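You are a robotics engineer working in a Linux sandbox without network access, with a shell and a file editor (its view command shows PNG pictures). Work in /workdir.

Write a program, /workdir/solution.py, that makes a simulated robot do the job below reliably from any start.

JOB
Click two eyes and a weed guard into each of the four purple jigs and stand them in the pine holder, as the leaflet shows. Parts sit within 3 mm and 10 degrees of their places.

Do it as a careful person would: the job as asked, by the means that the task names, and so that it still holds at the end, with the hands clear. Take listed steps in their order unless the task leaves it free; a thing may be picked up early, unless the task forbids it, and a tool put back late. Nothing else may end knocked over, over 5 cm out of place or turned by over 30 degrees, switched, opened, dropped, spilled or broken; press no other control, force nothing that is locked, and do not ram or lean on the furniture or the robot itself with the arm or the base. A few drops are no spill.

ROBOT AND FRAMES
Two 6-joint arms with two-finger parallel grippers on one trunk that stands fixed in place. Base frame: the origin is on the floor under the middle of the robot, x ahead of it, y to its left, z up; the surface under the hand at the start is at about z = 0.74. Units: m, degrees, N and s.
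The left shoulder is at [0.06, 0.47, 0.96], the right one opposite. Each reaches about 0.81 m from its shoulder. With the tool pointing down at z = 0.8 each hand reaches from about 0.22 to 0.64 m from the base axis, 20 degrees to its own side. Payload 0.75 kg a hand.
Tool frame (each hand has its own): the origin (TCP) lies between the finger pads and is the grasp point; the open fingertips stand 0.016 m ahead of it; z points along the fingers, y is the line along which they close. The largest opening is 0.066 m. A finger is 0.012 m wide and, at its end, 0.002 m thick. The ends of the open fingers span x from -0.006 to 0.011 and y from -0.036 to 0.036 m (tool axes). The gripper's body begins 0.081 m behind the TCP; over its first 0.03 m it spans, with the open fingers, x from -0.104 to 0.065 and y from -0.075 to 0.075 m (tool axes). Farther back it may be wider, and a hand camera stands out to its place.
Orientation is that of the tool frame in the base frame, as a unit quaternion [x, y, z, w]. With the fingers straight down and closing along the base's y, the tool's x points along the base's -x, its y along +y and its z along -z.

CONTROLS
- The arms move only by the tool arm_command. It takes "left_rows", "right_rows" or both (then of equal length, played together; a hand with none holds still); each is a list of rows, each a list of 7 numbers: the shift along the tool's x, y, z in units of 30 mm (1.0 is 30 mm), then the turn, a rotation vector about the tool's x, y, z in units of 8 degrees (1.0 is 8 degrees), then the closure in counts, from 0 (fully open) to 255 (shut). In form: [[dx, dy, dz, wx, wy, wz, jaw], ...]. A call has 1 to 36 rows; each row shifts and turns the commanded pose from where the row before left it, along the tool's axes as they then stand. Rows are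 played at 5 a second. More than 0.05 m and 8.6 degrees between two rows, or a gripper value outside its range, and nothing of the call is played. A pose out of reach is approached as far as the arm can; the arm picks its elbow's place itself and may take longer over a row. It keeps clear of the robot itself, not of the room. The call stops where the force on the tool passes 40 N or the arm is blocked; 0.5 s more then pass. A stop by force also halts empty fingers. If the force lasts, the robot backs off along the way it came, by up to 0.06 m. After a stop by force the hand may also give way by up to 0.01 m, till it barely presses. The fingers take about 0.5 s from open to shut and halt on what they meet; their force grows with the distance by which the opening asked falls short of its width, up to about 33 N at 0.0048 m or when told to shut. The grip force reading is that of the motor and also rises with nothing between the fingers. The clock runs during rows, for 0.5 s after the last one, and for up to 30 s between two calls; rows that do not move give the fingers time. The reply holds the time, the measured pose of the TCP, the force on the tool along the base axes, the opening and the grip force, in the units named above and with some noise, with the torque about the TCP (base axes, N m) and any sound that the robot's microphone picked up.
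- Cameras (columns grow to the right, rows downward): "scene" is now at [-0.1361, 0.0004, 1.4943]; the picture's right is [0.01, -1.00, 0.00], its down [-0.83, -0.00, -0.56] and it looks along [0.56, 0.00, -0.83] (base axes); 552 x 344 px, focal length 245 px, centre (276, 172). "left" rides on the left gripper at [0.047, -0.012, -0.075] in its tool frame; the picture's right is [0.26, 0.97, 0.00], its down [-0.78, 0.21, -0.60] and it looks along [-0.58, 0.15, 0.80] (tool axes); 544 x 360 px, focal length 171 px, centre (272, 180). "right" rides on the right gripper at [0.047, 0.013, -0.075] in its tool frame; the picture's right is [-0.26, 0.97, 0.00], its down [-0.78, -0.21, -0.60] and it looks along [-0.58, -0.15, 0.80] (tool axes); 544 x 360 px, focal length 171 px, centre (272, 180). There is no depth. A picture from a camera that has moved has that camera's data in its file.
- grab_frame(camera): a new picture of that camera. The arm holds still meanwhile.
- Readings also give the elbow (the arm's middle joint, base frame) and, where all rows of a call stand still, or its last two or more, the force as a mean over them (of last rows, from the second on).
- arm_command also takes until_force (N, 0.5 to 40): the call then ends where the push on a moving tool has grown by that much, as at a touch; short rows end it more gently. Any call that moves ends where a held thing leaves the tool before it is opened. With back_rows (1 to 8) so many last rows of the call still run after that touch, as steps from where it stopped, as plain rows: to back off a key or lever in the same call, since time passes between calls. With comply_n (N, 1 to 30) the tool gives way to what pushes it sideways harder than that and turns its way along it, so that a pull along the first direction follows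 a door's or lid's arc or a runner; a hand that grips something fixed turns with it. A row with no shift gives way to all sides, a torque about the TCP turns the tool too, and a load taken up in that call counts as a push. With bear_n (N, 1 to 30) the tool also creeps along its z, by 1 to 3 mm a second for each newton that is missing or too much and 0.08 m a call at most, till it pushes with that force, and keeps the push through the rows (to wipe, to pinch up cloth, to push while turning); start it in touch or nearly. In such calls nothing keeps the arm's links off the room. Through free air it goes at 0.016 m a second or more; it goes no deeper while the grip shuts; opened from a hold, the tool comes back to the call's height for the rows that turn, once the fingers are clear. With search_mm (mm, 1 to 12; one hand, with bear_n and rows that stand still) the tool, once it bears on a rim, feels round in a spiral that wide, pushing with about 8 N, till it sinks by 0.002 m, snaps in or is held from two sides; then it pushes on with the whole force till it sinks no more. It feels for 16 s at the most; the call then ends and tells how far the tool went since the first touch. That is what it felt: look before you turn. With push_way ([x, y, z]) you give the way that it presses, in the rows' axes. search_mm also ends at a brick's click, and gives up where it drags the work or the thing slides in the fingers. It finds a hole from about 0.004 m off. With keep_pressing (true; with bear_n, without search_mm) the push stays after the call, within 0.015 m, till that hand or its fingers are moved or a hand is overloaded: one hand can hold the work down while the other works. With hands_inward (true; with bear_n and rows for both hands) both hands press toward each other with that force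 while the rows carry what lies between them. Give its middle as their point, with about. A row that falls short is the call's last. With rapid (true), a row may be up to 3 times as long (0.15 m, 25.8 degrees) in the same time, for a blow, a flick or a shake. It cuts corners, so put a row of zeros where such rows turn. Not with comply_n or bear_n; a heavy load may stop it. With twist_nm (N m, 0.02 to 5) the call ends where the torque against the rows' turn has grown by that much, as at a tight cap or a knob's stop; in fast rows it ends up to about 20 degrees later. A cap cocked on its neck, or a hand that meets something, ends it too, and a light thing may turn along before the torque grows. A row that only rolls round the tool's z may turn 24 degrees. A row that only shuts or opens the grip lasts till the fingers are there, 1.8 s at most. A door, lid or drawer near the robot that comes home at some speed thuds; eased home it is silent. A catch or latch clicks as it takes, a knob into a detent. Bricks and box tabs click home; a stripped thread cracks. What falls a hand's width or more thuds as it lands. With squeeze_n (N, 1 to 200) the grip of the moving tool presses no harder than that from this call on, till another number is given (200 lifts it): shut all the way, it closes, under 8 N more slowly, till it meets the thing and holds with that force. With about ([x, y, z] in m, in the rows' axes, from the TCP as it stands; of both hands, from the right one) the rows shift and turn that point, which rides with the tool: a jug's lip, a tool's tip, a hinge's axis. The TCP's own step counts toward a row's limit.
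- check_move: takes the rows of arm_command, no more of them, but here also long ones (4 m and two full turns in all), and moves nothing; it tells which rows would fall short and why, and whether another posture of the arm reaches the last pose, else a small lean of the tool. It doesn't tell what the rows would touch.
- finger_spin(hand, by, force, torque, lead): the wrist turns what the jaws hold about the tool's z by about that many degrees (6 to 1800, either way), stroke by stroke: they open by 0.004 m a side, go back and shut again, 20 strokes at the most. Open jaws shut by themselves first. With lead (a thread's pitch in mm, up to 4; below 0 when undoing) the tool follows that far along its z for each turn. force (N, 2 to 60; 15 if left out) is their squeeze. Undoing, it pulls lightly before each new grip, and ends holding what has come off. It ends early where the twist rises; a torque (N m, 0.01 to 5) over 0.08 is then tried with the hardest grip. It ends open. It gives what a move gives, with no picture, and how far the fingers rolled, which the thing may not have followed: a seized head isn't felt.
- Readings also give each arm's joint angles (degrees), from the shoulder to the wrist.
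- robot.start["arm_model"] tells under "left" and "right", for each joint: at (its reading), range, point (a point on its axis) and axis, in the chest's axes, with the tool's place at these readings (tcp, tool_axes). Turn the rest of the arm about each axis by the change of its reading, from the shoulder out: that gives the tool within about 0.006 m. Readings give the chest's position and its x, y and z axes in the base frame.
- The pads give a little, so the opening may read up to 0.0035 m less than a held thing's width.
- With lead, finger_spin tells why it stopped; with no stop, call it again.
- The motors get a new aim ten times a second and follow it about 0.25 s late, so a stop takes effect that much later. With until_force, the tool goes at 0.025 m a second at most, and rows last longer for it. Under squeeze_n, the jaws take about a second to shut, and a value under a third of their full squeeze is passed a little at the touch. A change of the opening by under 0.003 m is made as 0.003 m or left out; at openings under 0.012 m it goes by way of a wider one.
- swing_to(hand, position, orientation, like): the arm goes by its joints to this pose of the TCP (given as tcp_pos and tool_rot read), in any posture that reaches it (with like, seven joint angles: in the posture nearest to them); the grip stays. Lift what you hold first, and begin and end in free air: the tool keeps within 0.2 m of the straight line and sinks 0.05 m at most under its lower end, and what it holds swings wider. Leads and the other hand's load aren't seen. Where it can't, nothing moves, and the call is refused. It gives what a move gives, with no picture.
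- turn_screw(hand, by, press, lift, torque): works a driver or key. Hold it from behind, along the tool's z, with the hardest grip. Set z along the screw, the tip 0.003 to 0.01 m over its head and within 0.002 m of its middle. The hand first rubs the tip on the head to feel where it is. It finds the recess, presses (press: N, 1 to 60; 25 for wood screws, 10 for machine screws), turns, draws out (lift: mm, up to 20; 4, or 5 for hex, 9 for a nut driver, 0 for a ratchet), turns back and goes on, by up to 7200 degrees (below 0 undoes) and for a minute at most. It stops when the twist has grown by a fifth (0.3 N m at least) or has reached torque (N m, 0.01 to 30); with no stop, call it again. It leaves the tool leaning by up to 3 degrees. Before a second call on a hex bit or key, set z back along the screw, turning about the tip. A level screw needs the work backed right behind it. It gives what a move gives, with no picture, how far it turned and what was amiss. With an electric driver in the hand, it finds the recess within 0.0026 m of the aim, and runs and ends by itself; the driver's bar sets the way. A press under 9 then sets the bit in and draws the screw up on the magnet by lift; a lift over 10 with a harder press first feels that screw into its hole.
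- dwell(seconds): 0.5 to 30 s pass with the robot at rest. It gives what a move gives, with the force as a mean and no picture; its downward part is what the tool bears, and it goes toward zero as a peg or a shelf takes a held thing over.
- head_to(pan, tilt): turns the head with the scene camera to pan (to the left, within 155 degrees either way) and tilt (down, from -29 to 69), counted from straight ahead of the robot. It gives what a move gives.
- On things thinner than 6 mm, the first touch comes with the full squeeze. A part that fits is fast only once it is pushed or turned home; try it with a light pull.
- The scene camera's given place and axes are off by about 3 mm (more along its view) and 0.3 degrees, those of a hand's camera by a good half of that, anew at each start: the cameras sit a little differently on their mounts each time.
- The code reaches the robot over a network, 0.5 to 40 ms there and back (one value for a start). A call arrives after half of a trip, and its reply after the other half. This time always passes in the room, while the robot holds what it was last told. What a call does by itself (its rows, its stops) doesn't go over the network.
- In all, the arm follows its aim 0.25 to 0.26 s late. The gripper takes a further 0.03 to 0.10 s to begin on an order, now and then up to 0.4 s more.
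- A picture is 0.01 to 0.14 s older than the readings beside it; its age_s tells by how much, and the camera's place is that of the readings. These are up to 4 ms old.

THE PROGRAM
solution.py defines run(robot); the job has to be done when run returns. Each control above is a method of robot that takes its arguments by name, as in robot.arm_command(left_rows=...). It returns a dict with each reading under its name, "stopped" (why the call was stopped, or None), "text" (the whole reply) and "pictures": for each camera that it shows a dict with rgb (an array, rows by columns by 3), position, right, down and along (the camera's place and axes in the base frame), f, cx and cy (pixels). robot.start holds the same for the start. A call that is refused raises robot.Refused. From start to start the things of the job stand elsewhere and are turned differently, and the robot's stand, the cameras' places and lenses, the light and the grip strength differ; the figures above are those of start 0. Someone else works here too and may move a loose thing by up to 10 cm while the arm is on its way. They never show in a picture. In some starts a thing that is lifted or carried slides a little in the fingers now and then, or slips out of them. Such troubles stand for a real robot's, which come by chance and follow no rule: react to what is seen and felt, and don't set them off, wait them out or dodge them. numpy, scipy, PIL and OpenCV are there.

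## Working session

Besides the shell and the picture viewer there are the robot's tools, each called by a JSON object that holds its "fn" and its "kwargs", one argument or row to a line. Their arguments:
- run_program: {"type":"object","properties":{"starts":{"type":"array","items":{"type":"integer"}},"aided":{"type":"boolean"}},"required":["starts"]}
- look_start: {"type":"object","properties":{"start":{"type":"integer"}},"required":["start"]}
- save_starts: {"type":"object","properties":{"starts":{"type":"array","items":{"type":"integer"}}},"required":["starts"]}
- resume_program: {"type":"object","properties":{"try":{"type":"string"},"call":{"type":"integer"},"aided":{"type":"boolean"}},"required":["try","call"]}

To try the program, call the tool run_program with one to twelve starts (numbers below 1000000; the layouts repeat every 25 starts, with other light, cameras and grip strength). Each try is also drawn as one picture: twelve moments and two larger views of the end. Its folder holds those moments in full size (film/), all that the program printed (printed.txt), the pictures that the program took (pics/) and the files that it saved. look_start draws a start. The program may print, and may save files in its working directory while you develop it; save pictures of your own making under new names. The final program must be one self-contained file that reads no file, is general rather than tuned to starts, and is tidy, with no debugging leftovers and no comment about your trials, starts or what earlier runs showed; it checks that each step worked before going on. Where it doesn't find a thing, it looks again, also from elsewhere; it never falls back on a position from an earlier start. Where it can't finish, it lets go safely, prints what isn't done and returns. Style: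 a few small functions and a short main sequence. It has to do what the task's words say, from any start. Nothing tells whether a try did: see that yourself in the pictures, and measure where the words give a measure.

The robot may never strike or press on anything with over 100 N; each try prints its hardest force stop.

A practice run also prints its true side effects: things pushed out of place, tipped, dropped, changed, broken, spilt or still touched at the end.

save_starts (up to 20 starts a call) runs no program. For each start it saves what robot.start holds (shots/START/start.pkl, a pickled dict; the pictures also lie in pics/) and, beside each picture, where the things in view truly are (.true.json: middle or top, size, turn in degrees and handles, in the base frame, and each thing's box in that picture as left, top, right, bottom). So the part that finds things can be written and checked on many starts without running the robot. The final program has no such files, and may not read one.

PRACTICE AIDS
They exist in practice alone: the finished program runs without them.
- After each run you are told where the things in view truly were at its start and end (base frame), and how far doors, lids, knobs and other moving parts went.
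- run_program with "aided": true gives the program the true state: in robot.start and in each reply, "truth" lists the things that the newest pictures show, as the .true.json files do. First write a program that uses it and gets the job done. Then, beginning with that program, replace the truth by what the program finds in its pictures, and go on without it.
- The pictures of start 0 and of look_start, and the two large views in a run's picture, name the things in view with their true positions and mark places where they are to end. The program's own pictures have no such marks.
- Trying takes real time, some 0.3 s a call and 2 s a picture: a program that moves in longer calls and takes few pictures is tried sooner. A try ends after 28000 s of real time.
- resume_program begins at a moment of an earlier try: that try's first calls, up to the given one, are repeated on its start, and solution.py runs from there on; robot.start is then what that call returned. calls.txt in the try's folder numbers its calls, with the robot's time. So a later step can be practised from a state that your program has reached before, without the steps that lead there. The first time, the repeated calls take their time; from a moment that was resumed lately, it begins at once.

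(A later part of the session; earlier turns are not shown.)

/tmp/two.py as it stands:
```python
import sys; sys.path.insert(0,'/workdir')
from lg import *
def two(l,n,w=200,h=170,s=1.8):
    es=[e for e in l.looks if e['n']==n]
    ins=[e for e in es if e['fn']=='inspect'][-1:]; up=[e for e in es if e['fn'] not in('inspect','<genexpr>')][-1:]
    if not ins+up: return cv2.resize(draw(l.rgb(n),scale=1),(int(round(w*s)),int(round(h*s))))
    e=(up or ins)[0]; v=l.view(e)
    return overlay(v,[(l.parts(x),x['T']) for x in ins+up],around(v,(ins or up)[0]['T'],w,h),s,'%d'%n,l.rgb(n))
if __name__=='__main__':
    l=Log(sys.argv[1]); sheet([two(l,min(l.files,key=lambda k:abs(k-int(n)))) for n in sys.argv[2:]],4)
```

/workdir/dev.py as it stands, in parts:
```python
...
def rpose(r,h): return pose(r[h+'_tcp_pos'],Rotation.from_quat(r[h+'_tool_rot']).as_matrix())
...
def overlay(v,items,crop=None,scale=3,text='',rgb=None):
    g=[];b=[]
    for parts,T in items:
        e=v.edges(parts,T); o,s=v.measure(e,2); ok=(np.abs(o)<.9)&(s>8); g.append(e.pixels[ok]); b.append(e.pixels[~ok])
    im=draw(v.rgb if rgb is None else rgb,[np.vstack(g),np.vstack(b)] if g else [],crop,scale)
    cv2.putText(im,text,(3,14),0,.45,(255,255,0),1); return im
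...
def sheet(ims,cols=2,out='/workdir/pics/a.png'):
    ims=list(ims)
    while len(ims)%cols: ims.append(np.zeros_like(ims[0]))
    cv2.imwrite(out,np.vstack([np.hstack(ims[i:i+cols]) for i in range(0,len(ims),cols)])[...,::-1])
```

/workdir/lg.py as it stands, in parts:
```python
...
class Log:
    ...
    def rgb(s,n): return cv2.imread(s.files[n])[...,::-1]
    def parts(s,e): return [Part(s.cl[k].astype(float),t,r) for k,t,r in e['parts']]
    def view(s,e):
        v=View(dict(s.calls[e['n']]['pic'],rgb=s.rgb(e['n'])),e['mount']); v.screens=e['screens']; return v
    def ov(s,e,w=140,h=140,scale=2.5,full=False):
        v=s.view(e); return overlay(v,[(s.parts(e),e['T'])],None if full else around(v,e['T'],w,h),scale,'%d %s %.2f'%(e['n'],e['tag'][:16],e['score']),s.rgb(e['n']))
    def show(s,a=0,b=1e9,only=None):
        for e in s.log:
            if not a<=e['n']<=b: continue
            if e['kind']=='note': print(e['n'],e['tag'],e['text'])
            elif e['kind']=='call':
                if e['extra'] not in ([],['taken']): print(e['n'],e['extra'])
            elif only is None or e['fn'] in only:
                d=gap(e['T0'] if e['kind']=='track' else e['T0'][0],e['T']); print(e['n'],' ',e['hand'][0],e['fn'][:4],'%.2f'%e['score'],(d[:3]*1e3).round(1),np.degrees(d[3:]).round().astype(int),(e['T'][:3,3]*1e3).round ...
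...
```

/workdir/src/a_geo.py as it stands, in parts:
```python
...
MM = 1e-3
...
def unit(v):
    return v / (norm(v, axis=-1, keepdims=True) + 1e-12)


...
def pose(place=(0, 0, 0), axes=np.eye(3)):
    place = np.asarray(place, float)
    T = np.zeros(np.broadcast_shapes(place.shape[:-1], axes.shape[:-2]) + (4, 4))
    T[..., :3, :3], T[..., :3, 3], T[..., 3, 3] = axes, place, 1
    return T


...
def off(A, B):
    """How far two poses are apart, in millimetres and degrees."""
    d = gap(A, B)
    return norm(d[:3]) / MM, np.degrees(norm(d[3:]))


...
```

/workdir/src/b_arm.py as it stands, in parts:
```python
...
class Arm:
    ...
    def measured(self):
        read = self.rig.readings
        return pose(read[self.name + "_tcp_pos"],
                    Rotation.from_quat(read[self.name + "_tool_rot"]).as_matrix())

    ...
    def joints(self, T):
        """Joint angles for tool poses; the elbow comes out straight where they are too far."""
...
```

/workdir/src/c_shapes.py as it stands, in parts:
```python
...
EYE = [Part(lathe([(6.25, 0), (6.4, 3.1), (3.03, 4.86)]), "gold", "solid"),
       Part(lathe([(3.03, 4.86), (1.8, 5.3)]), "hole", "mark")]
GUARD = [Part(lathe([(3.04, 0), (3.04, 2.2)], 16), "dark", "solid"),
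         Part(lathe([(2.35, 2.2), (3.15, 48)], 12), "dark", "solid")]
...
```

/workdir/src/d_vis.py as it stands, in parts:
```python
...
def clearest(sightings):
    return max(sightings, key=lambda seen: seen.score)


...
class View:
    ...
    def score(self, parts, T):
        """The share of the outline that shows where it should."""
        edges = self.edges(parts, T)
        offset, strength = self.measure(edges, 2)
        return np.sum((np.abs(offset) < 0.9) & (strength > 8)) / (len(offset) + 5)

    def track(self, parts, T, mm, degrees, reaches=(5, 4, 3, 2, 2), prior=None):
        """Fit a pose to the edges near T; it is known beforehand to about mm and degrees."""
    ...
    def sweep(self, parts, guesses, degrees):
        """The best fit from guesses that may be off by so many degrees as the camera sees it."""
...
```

```bash
cd /workdir && python - <<'E'
import sys; sys.path.insert(0,'/tmp')
from two import *
l=Log('035_start219'); l.show(1144,1161,only=('inspect','find','update'))
ns=[n for n in l.files if 1144<=n<=1158]
sheet([l.ov([e for e in l.looks if e['n']==n and e['fn'] in('find','update')][-1],scale=1.25,full=True) for n in ns[-5:][:1]+ns[-3:]],2)
E
```

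```text
1144 fit:right,right eye fitted 0.80 0.05 heard: snap
1144 fetch_part:right,guard begin
1147   r find 0.89 [-7.   0.6  0.6] [-3 -2 -7] [ 4.1  2.8 99.4]
1149   r upda 0.68 [ 0.2 -2.8  5.1] [0 0 0] [11.1 -0.4 72. ]
1149   r upda 0.67 [0. 0. 0.] [0 0 0] [11.1 -0.4 72. ]
1149 fetch_part:right,guard align [-0.7  0.7 -3.1] [ 0.3 -0.2  0.1] 0
1152   r upda 0.76 [ 0.9 -2.1  0.3] [0 0 0] [12.7 -0.6 43. ]
1152 fetch_part:right,guard align [-2.3  0.9 -0.2] [ 0.4 -0.3  0.3] 0
1154   r upda 0.76 [ 0.7 -0.1 -0.2] [0 1 0] [12.1  1.6 42.4]
1154 fetch_part:right,guard align [-1.2 -1.2  0.2] [ 0.6 -0.9  0.4] 0
1157   r upda 0.74 [-0.  -0.4 -0.4] [0 0 0] [10.4  0.1 28.6]
1157   r upda 0.73 [-0.  -0.   0.1] [0 0 0] [10.4  0.1 28.7]
1157 fetch_part:right,guard align [-0.3  0.1  0.3] [0.4 0.1 0. ] 0
1158 fetch_part:right,guard width 4.30
1161   r insp 0.84 [ 2.7 -0.5 -1.7] [-1  1  0] [13.1 -0.4 26.9]
1161 fit:right,guard begin
1161 fit:right,guard way 20 -0.03 0.98
```

View /workdir/pics/a.png

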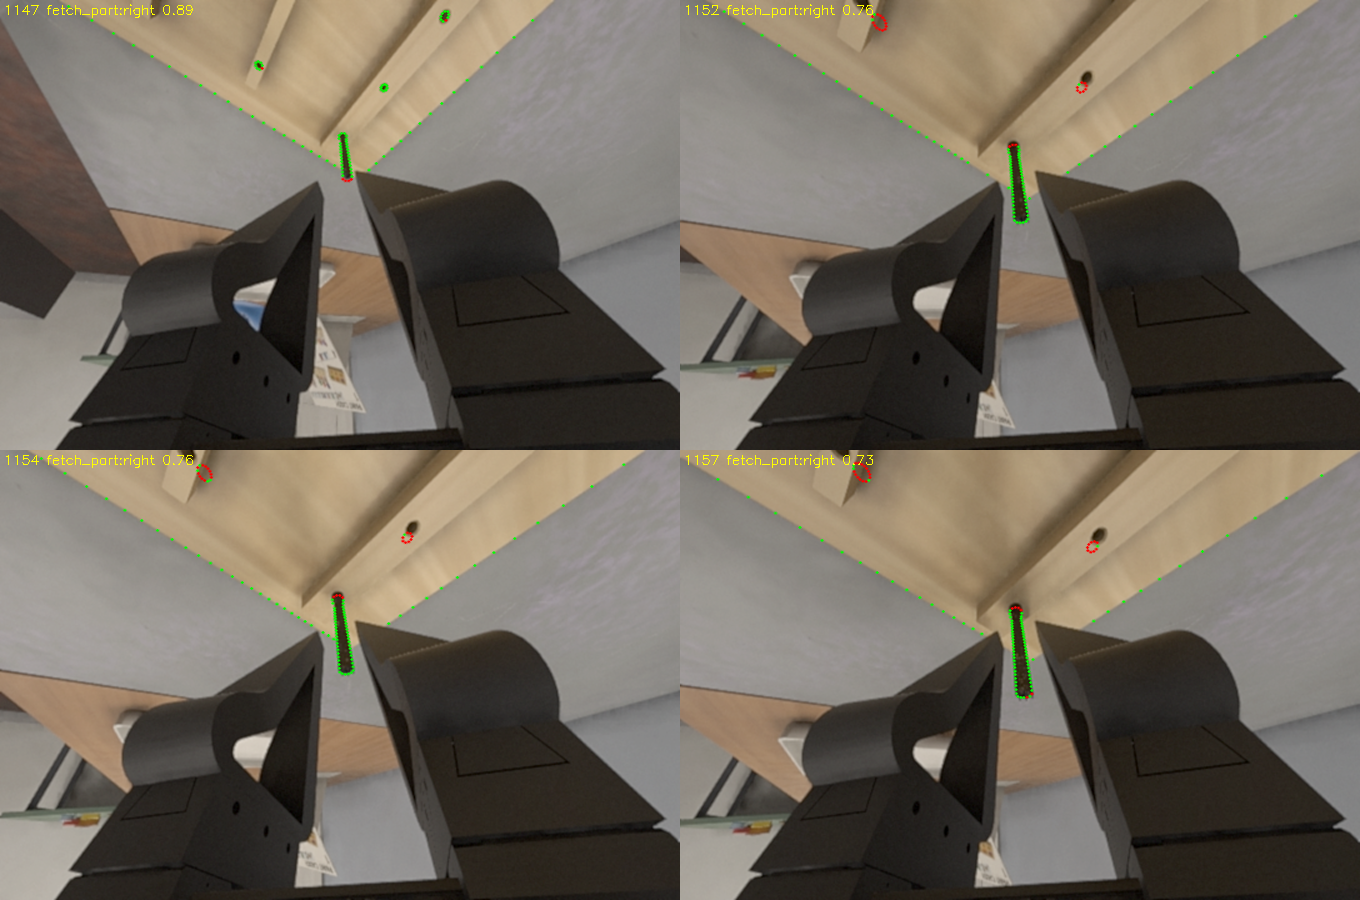

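```bash
cd /workdir && cat > /tmp/up.py <<'E'
import sys; sys.path.insert(0,'/workdir')
from lg import *
out=[];cnt=0
for r in sorted(glob.glob('runs/035_*')):
    l=Log(r); U=[e for e in l.looks if e['fn']=='update' and 'stray' not in e['tag']]
    for a,b in zip(U,U[1:]):
        if a['n']!=b['n']: continue
        cnt+=1
        v=l.view(a); P=l.parts(a); way=unit(a['T'][:3,3]-v.mount[:3,3])
        alt=[v.track(P,pose(way*mm*MM)@a['T'],4,2,(10,7,5,3,2,2)) for mm in (-6,6)]
        w=clearest(alt); old=b['score']>max(.45,a['score']+.1); new=w.score>max(.45,a['score']+.1)
        if old or new: print(r[-3:],a['n'],a['tag'],'%.2f old %.2f new %.2f'%(a['score'],b['score'],w.score),np.round(off(a['T'],b['T']),1),np.round(off(a['T'],w.pose),1))
print(cnt)
E
time python /tmp/up.py
```

```text
203 289 fit:right,guard 0.74 old 0.85 new 0.85 [2.4 2.8] [2.1 2.4]
203 307 fit:right,guard 0.59 old 0.77 new 0.82 [1.2 8.2] [1.1 5.8]
203 907 fit:right,guard 0.17 old 0.80 new 0.80 [11.5  5.4] [11.4  5.3]
203 1325 stand:left 0.64 old 0.59 new 0.90 [1.9 1.6] [4.4 2.1]
203 1328 stand:left 0.54 old 0.58 new 0.80 [0.2 0.1] [3.3 1.3]
203 1331 stand:left 0.58 old 0.60 new 0.81 [1.  0.8] [2.6 1.4]
203 1333 stand:left 0.61 old 0.59 new 0.88 [0.3 0.1] [4.1 1.5]
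203 1336 stand:left 0.59 old 0.61 new 0.89 [0.8 0.5] [4.1 1.5]
203 1339 stand:left 0.60 old 0.59 new 0.88 [0.5 0.4] [3.  1.2]
203 1341 stand:left 0.54 old 0.77 new 0.84 [2.9 1.1] [3.5 1.3]
203 1871 stand:right 0.64 old 0.80 new 0.80 [1.6 0.7] [1.6 0.7]
205 188 fetch_part:right,guard 0.25 old 0.93 new 0.92 [4.3 1.8] [4.4 1.8]
205 451 fetch_part:right,eye 0.38 old 0.95 new 0.96 [4.1 0.5] [4.1 0.6]
205 781 take_over:left 0.32 old 0.84 new 0.85 [7.7 5.5] [7.7 5.5]
205 806 fetch_part:right,eye 0.44 old 0.94 new 0.94 [3.2 0.6] [3.2 0.6]
205 925 take_over:left 0.19 old 0.85 new 0.87 [6.3 4.6] [6.2 3.2]
207 271 take_over:left 0.30 old 0.79 new 0.79 [9.2 4.7] [9.3 4.7]
207 347 stand:left 0.57 old 0.87 new 0.88 [4.5 2.1] [4.5 2.2]
208 1138 fit:right,right eye 0.13 old 0.82 new 0.80 [6.8 7.4] [6.6 3.7]
209 663 fit:right,guard 0.11 old 0.75 new 0.76 [16.8  4. ] [15.8  2.2]
209 924 take_over:right 0.66 old 0.81 new 0.80 [ 0.6 13. ] [ 0.5 12.5]
209 932 take_over:right 0.63 old 0.75 new 0.75 [0.6 7. ] [0.6 6.7]
209 951 take_over:right 0.66 old 0.72 new 0.76 [0.3 3. ] [0.3 2.9]
209 1127 fit:right,guard 0.10 old 0.57 new 0.73 [11.7 24.4] [12.   2.8]
209 1130 fit:right,guard 0.21 old 0.65 new 0.54 [11.8 17.5] [12.6 10.9]
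212 347 take_over:left 0.14 old 0.64 new 0.66 [9.5 5.6] [9.4 5.4]
212 1256 fit:right,guard 0.11 old 0.80 new 0.83 [10.4  5.2] [9.8 4.1]
212 1899 put_away:right 0.55 old 0.92 new 0.93 [5.8 2.1] [5.9 2.1]
212 2026 fit:right,guard 0.28 old 0.83 new 0.82 [7.3 1.1] [6.7 1.1]
214 289 stand:left 0.57 old 0.57 new 0.85 [0.  0.1] [3.3 2.4]
214 292 stand:left 0.59 old 0.59 new 0.94 [0. 0.] [3.4 1.6]
214 306 stand:left 0.58 old 0.59 new 0.93 [0.  0.2] [3.4 1.6]
214 422 take_over:left 0.34 old 0.83 new 0.84 [1.7 1.5] [1.7 1.5]
214 879 stand:left 0.51 old 0.95 new 0.95 [3.8 3.7] [3.7 3.7]
219 406 take_over:right 0.61 old 0.90 new 0.90 [ 0.3 10.4] [ 0.5 10. ]
219 694 take_over:right 0.69 old 0.89 new 0.90 [ 0.3 14.9] [ 0.3 14.6]
219 1075 fetch_part:right,eye 0.51 old 0.91 new 0.91 [5.6 0.5] [5.6 0.5]
219 1114 fit:right,right eye 0.64 old 0.70 new 0.74 [0.2 9.6] [2.4 6.1]
219 1149 fetch_part:right,guard 0.68 old 0.67 new 0.88 [0.  0.1] [7.6 0.1]
219 1176 fit:right,guard 0.60 old 0.78 new 0.79 [2.5 5. ] [2.  4.1]
305
real	0m18.107s
user	0m18.051s
sys	0m0.160s
```

```bash
cd /workdir && cat > /tmp/jo.py <<'E'
import sys; sys.path.insert(0,'/workdir')
from lg import *
class A(Arm):
    def __init__(s,name): s.name=name; s.shoulder=np.array([0.06,0.47 if name=='left' else -0.47,0.96])
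def jo(run,h,a,b):
    l=Log(run); arm=A(h); last=None; print('==',run,h)
    for e in l.log:
        if not a<=e['n']<=b: continue
        if e['kind']=='call' and h+'_tcp_pos' in e['r']:
            T=rpose(e['r'],h); q=np.degrees(arm.joints(T))
            if last is not None: print(e['n'],np.round(q-last[0],1),np.round((T-last[1])[:3,3]*1e3,1),end=' ')
            else: print(q.round())
            last=q,T
        elif e['kind']=='note' and e['text'].startswith('align'): print('>',e['text'][6:26].replace('  ',' '))
jo('035_start203','left',1487,1506); jo('035_start212','right',1729,1746); jo('035_start209','right',1418,1435)
E
python /tmp/jo.py; head -c 600 runs/035_start203/calls.txt
```

```text
== 035_start203 left
[-65.  43.  79.  86.  45.   8.]
1488 [ 0.2 -0.   0.6  0.3 -0.2 -0.4] [ 0.1  2.5 -3.6] > [-1.3 -2.4 0.2] [ 0
1490 [ 0.1 -0.3  0.   0.2  0.  -0.2] [1.  0.1 3.7] > [ 0.9 0.8 -0.2] [-0
1492 [ 1.2  1.9 -3.1 -1.5 -1.2  3.5] [12.8 -3.2 -5.3] 1493 [-0.  -0.   0.4 -0.1 -0.2 -0. ] [-1.4  0.8 -2.6] > [-0.4 -2.5 -0.1] [-0
1495 [ 0.   0.1 -0.8 -0.7  0.4  0.9] [ 1.7 -0.8  3.7] 1496 [-0.1  0.3 -0.   0.1 -0.1 -0.3] [-0.8 -0.6 -2.9] > [-0.7 -1.2 0.7] [0.
1498 [ 0.  -0.1  0.1  0.3 -0.  -0.4] [0.3 0.  0.7] 1499 [ 0.  -0.3  0.6 -0.2 -0.1  0.6] [-1.2  2.1 -1.4] > [ 0.4 -3. -0.8] [0.
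1501 [-0.   0.4 -1.2 -1.1  0.4  1.2] [ 1.6 -1.7  1.1] 1502 [-0.   0.  -0.4  0.3 -0.1 -0.3] [ 0.8 -2.4  3.2] > [0.4 4.1 1. ] [0. 0
1504 [ 0.  -0.5  1.6  1.5 -0.4 -1.8] [-1.8  2.7 -1.6] 1505 [-0.   0.4 -0.  -0.5  0.   0.5] [-0.5  0.9 -4.8] > [-1.2 -4.2 0.6] [0.
== 035_start212 right
[ 25.  33. 104. 118.  75. -15.]
1730 [ 0.1 -0.   0.4  0.  -0.1 -0.1] [-1.7 -0.1 -2.4] > [-0.6 -1.2 1. ] [-0
1732 [-0.   0.3 -0.7 -0.5 -0.5  1. ] [ 2.3  1.3 -1.7] 1733 [-0.1  0.   0.1  0.4  0.6 -0.6] [-0.1 -0.8  1.7] > [1. 0.2 0.3] [ 0.5 
1735 [ 0.  -0.2  0.2 -0.  -0.6  0.1] [ 0.5 -0.2 -0.6] 1736 [ 0.1 -0.2 -0.   0.1  0.4 -0.4] [-1.4  0.7  3.4] > [-0.9 1.9 -0.3] [-0
1738 [-0.   0.   0.6  0.2  0.2  0. ] [-1.5 -1.2 -2.5] 1739 [-0.   0.3 -0.6 -0.1 -0.3 -0.3] [ 2.3  0.8 -0.8] > [ 1.9 -0.2 0.2] [ 0
1741 [ 0.  -0.1  0.2  0.2 -0.4  0.1] [ 0.6  0.  -0.5] 1742 [ 0.2 -0.4  0.3 -0.   0.2 -0.1] [-2.7  0.5  2.5] > [-1.4 0.2 -0.2] [ 0
1744 [-0.1  0.3 -0.2 -0.3  0.3  0.2] [-0.1  0.1 -1.2] 1745 [-0.1  0.4 -0.4  0.4 -0.6 -0.2] [ 3.9 -0.1 -2.1] > [ 4.6 -0.4 0.4] [ 0
== 035_start209 right
[ 31.  43.  76. 103.  61.  -2.]
1419 [-0.1  0.6 -0.4  0.1  0.  -0.1] [ 2.3 -0.4 -4.1] > [ 1.7 -2.7 -1. ] [-0
1421 [-0.2 -0.8  0.6 -0.3  0.1  0.3] [-1.1 -2.3  4. ] 1422 [ 0.1 -0.  -0.1 -0.1 -0.2 -0.1] [-0.5  1.1  0.2] > [-1.1 -0.5 0.4] [-0
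1424 [-0.1  0.1  0.1 -0.2  0.4 -0. ] [-1.1 -0.6 -1.1] 1425 [ 0.1  0.3 -0.4  0.5 -0.2  0.1] [1.8 1.2 0.6] > [-0.5 -0.5 -0.2] [-0
1427 [-0.   0.3 -0.5 -0.4  0.3  0.3] [-0.1  0.7  0.1] 1428 [-0.  -0.1  0.3 -0.2 -0.1  0.4] [-0.7 -0.7 -1.6] > [-0.5 -2.9 -0.6] [-0
1430 [-0.  -0.  -0.1 -0.1  0.2  0.3] [-0.4  0.   0.5] 1431 [-0.1 -0.1 -0.3 -0.4 -0.1  0.4] [ 0.8 -0.3  1.6] > [-0.9 -1.1 0.2] [-0
1433 [-0.1  0.2 -0.7 -0.1  0.1  0.2] [2.1 0.3 2.4] 1434 [-0.   0.   0.5 -0.4  0.2  0.5] [-2.5 -0.8 -4.1] > [-0.6 -3.1 0.5] [-1
1 0.7 s swing_to
2 1.5 s swing_to
3 6.6 s arm_command
4 10.1 s arm_command
5 10.1 s grab_frame
6 14.0 s arm_command
7 14.0 s grab_frame
8 18.4 s arm_command
9 19.9 s arm_command
10 19.9 s grab_frame
11 21.6 s arm_command
12 21.6 s grab_frame
13 23.1 s arm_command
14 23.1 s grab_frame
15 24.5 s arm_command
16 24.5 s grab_frame
17 25.8 s arm_command
18 27.1 s arm_command
19 27.1 s grab_frame
20 28.5 s arm_command
21 28.5 s grab_frame
22 29.8 s arm_command
23 29.8 s grab_frame
24 31.3 s arm_command
25 33.3 s arm_command
26 35.0 s arm_command
27 35.0 s grab_frame
28 39.1 s arm_command
29 40.8 s ar
```

```bash
cd /workdir && python sm.py 035_start203 | awk '$1>=1700 && $1<=2200' | cut -c1-200; python /tmp/two.py 035_start203 1748 1760 1775 1860 1865 1871 1936 1942 2005 2020 2026 2028
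```

```text
1749 take_over:right al0 sc9.00 in9.00  1751:['stopped in row 15 (left hand): the held thing left the tool; the commanded pose is now the measured one EXC Trouble('the left arm was stopped: stopped in
1756 fetch_jig: al7 sc0.30 in0.62  
1785 take_over:right al4 sc0.64 in0.69  
1805 take_over:left al7 sc0.90 in0.76  
1835 take_over:right al4 sc0.83 in0.74  
1857 stand:right al4 sc0.64 in0.73  EXC Trouble('the hand does not get to its mark')
1874 take_over:left al5 sc0.76 in0.78  
1897 take_over:right al8 sc0.69 in0.79  
1928 stand:right al4 sc0.85 in0.71  EXC Trouble('the hand does not get to its mark')
1945 take_over:left al8 sc0.73 in0.80  
1976 take_over:right al5 sc0.74 in0.68  
1999 stand:right al5 sc0.84 in0.68  down [-1.6  1.  -0.6]
2020 check_berth: al0 sc0.88 in9.00  view 0.88 0.90 [0, -1, 15] view 0.89 0.88 [9, -2, 10] stands [-2.4  0.8  0.3 -1.2 -0.2 -0.6]
2024 check_berth: al0 sc0.09 in9.00  view 0.24 0.86 [-2, 1, 0] view 0.26 0.86 [3, 0, 2] stands [-0.7  2.1 -8.7  1.9  1.7 20.9] EXC Trouble('the jig does not stand right')
2031 fetch_jig: al7 sc0.77 in0.83  
2059 take_over:right al4 sc0.75 in0.74  
2079 take_over:left al4 sc0.71 in0.69  
2100 stand:left al8 sc0.29 in0.57  regain 0.57 0.73 [1.6 8.4] down [0.6 1.5 0.2]
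2131 check_berth: al0 sc0.76 in9.00  view 0.76 0.84 [-2, -2, 11] view 0.84 0.88 [9, 0, 5] stands [ 1.2  1.4 -0.1  0.8  0.2  0.5]
2135 check_berth: al0 sc0.82 in9.00  view 0.82 0.84 [1, 5, 7] view 0.88 0.83 [8, 0, 4] stands [-2.3 -0.   0.5 -2.9 -1.   0.4]
2140 fetch_jig: al4 sc0.85 in0.82  
2162 fetch_part:right,eye al5 sc0.90 in0.76  
2182 fit:right,left eye al11 sc0.80 in0.73 d14 l3.6 f17|d14 l2.9 f16|d26 l-2.6 f18* fitted 0.81 0.06 heard: snap
```

View /workdir/pics/a.png

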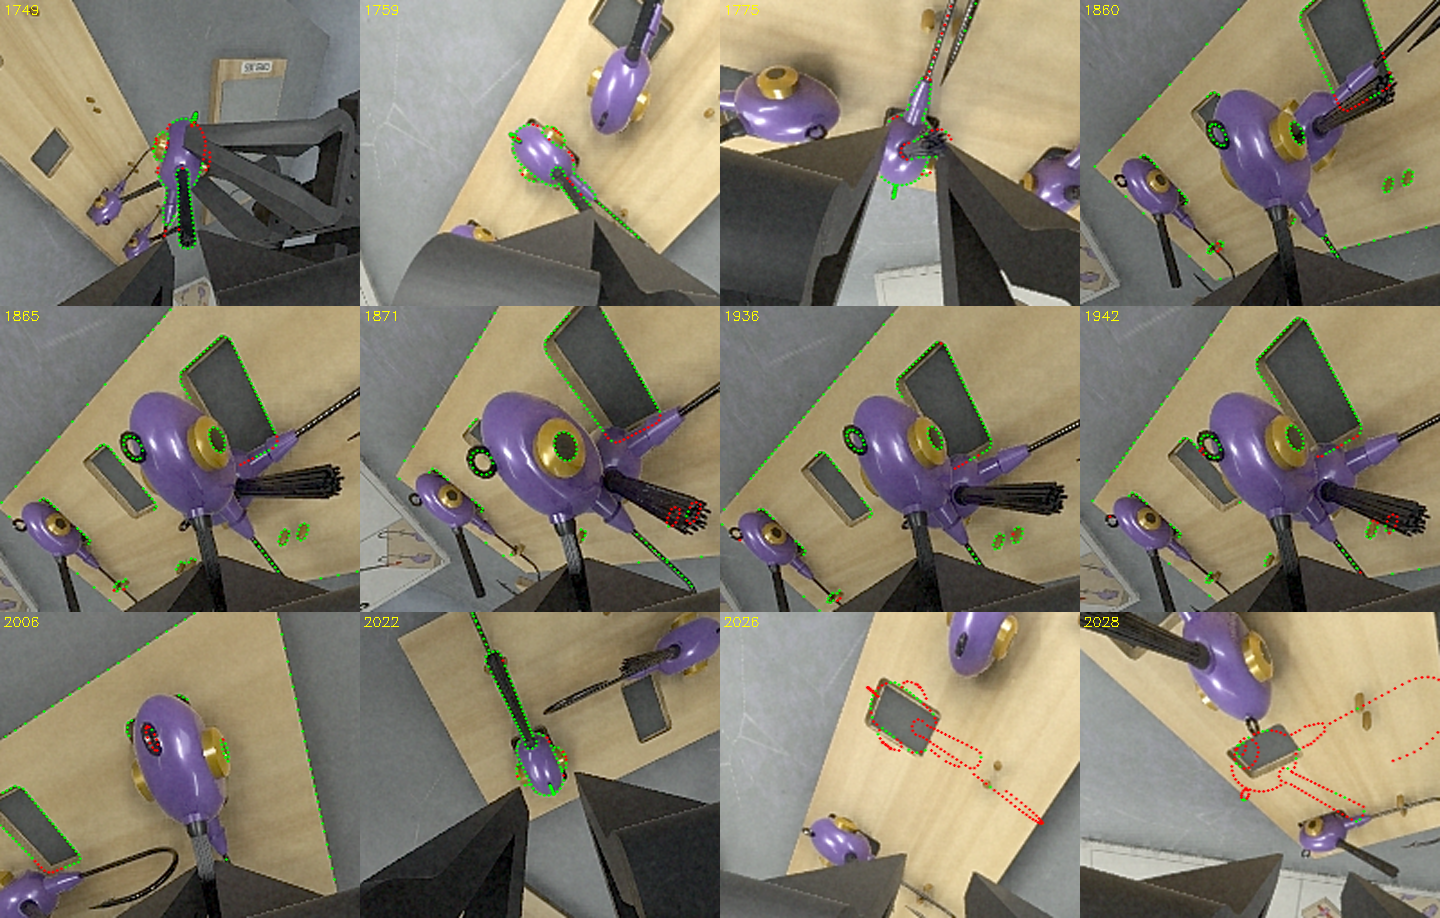

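```bash
cd /workdir && python - <<'E'
import sys; sys.path.insert(0,'/tmp')
from two import *
l=Log('035_start211'); es=[e for e in l.looks if 290<=e['n']<=296 and e['fn'] in('find','check_berth')]
print([(e['n'],e['fn'],round(e['score'],2)) for e in es])
l2=Log('035_start219'); f=[e for e in l2.looks if 1384<=e['n']<=1400 and e['fn'] in('update',)][:1]
sheet([l.ov(e,scale=1.25,full=True) for e in es[:2]]+[l.ov(es[3],scale=1.25,full=True)]+[l2.ov(f[0],scale=1.25,full=True)],2)
E
```

```text
[(292, 'find', np.float64(0.9)), (292, 'check_berth', np.float64(0.12)), (294, 'find', np.float64(0.83)), (294, 'check_berth', np.float64(0.75))]
```

View /workdir/pics/a.png

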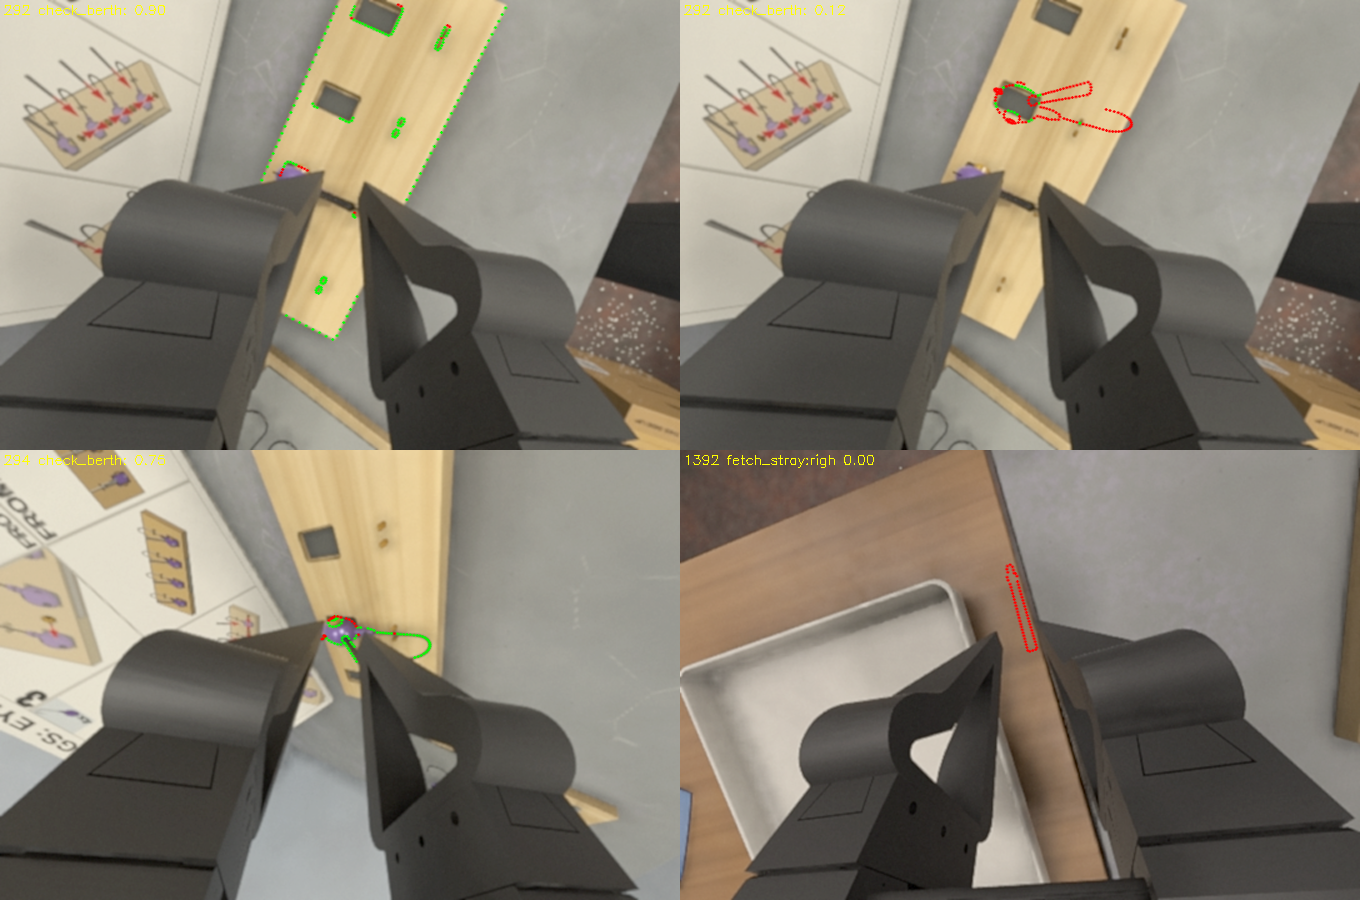

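```bash
cd /workdir && python sm.py 035_start211 | sed -n 10,16p | cut -c1-160; python - <<'E'
import sys; sys.path.insert(0,'/tmp')
from two import *
l=Log('035_start211'); es=[e for e in l.looks if e['tag'].startswith('stand') and e['fn'] in('find','update') and e['n']<290]
e=es[0]; v=l.view(e); P=l.parts(e)
a=v.sweep(P,e['T0'],14); b=v.sweep(P,e['T0'],24)
print(e['n'],e['score'],a.score,off(e['T0'][0],a.pose),b.score,off(e['T0'][0],b.pose),[round(x['score'],2) for x in es])
sheet([overlay(v,[(P,T)],None,1.25,'',l.rgb(e['n'])) for T in (e['T0'][0],a.pose,e['T'])]+[l.ov(es[-1],scale=1.25,full=True)],2)
import collections
for r in sorted(glob.glob('runs/035_*')):
    l=Log(r); print(r[-3:],[(x['tag'][:7],x['n'],round(float(x['score']),2),round(off(x['T0'][0],x['T'])[0])) for x in l.looks if x['kind']=='search' and not x['tag'].startswith('fetch_jig') and off(x['T0'][0],x['T'])[0]>32])
E
```

```text
189 fit:right,guard al5 sc0.70 in0.66 d19 l-1.7 f10* fitted 0.70 0.12 heard: snap
214 take_over:right al5 sc0.82 in0.77  
236 take_over:left al7 sc0.76 in0.80  
267 stand:left al6 sc0.67 in0.77  down [-0.6 -0.4 -0.9]
290 check_berth: al0 sc0.08 in9.00  view 0.17 0.90 [-2, -7, 3] view 0.75 0.83 [8, 0, 8] stands [ 0.9 -2.  -1.  -2.7 -0.7 -1.6] EXC Trouble('the jig does not sta
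297 fetch_jig: al5 sc0.64 in0.73  
320 take_over:right al5 sc0.66 in0.69  
269 0.9503105590062112 0.95625 (np.float64(54.615740352111665), np.float64(3.8462877555106836)) 0.9440559440559441 (np.float64(54.65819698948116), np.float64(3.8537653094769397)) [np.float64(0.95), np.float64(0.89), np.float64(0.91), np.float64(0.83), np.float64(0.83), np.float64(0.83), np.float64(0.85), np.float64(0.69), np.float64(0.67)]
203 []
205 [('fit:rig', 54, 0.76, 34), ('take_ov', 117, 0.86, 39), ('fit:rig', 368, 0.82, 33), ('take_ov', 430, 0.89, 33), ('fit:rig', 475, 0.88, 35), ('take_ov', 588, 0.93, 42), ('fit:rig', 697, 0.76, 34), ('take_ov', 778, 0.84, 32), ('fit:rig', 823, 0.82, 34), ('fit:rig', 1005, 0.83, 33), ('take_ov', 1055, 0.88, 36), ('fit:rig', 1095, 0.84, 35), ('take_ov', 1175, 0.93, 41)]
207 []
208 [('fit:rig', 43, 0.79, 33), ('take_ov', 106, 0.9, 38), ('fit:rig', 150, 0.81, 34), ('take_ov', 277, 0.9, 41), ('take_ov', 754, 0.8, 34), ('fit:rig', 802, 0.75, 33), ('take_ov', 934, 0.92, 33), ('fit:rig', 1033, 0.69, 35), ('take_ov', 1247, 0.89, 36)]
209 []
211 [('stand:l', 269, 0.95, 55), ('check_b', 294, 0.83, 50), ('fit:rig', 739, 0.69, 33)]
212 [('take_ov', 110, 0.83, 36), ('take_ov', 574, 0.82, 34), ('take_ov', 1025, 0.83, 33), ('take_ov', 1323, 0.8, 35), ('take_ov', 1970, 0.87, 36), ('take_ov', 2132, 0.77, 33)]
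214 [('take_ov', 420, 0.88, 34), ('take_ov', 824, 0.92, 36)]
215 []
216 []
217 []
219 []
```

View /workdir/pics/a.png

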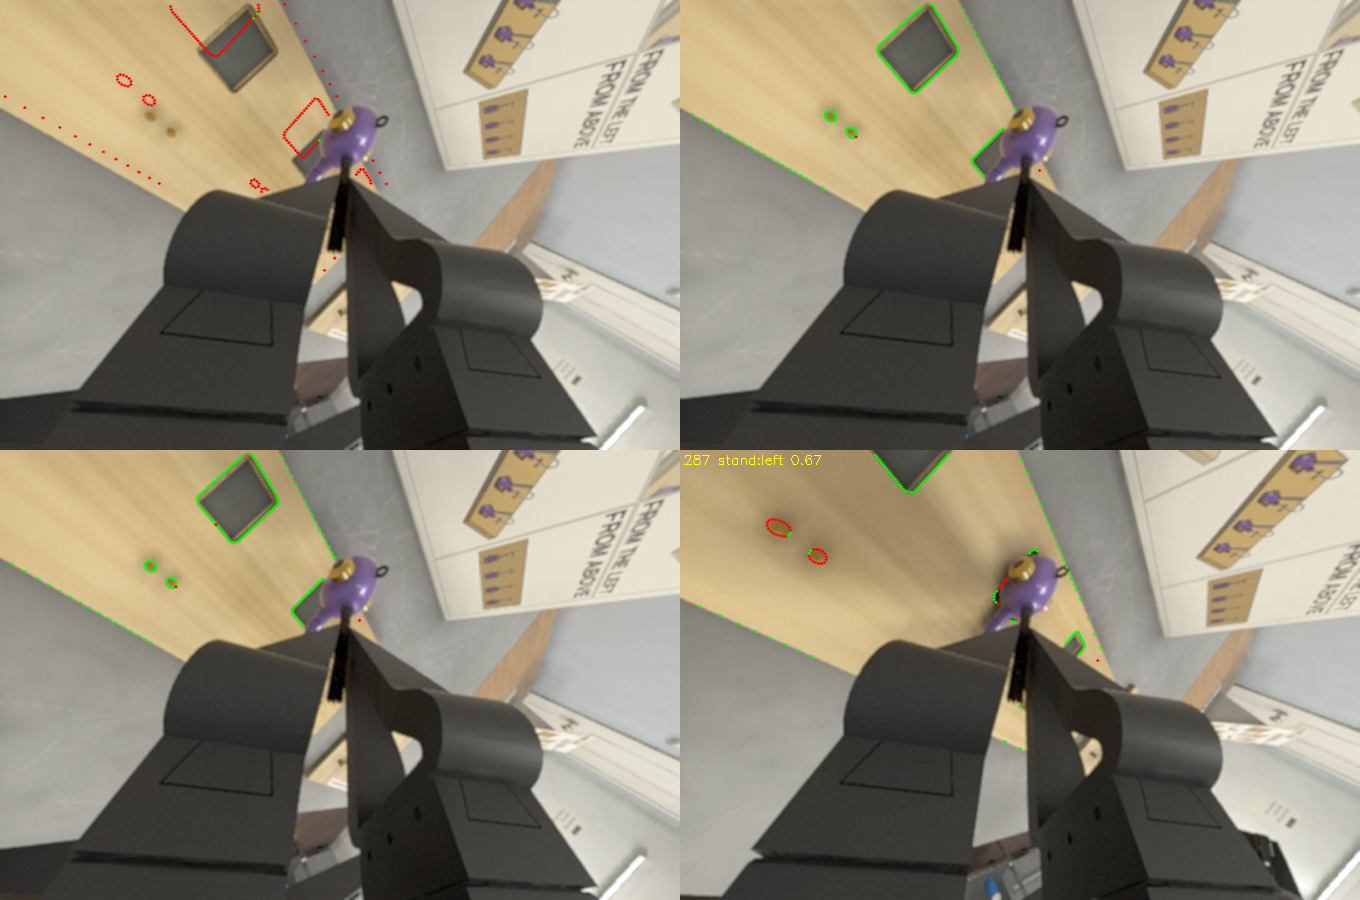

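```bash
cd /workdir && python - <<'E'
from lg import *
S={'eye':[],'guard':[]}
for r in sorted(glob.glob('runs/035_*')):
    l=Log(r)
    for e in l.looks:
        if e['kind']=='search' and e['tag'].startswith('fetch_part'):
            nm=e['tag'].split(',')[1]; v=l.view(e); sh=EYE if nm=='eye' else GUARD
            S[nm].append((round(float(v.track(sh,e['T'],1,3).score),2),round(float(v.score(sh,e['T'])),2),r[-3:],e['n']))
for k,v in S.items(): print(k,len(v),sorted(v)[:12])
E
```

```text
eye 96 [(0.55, 0.55, '215', 768), (0.55, 0.61, '209', 387), (0.57, 0.57, '209', 801), (0.57, 0.57, '209', 1395), (0.57, 0.57, '209', 1529), (0.57, 0.6, '209', 178), (0.57, 0.6, '209', 544), (0.57, 0.6, '209', 1003), (0.58, 0.58, '209', 26), (0.58, 0.61, '215', 30), (0.58, 0.61, '215', 137), (0.58, 0.61, '215', 1048)]
guard 59 [(0.08, 0.11, '203', 403), (0.11, 0.09, '214', 1211), (0.15, 0.12, '214', 1188), (0.16, 0.12, '219', 1338), (0.16, 0.13, '203', 425), (0.16, 0.16, '203', 386), (0.17, 0.15, '214', 1217), (0.18, 0.11, '219', 1361), (0.2, 0.17, '214', 1173), (0.85, 0.8, '207', 910), (0.85, 0.8, '208', 1174), (0.85, 0.85, '217', 147)]
```

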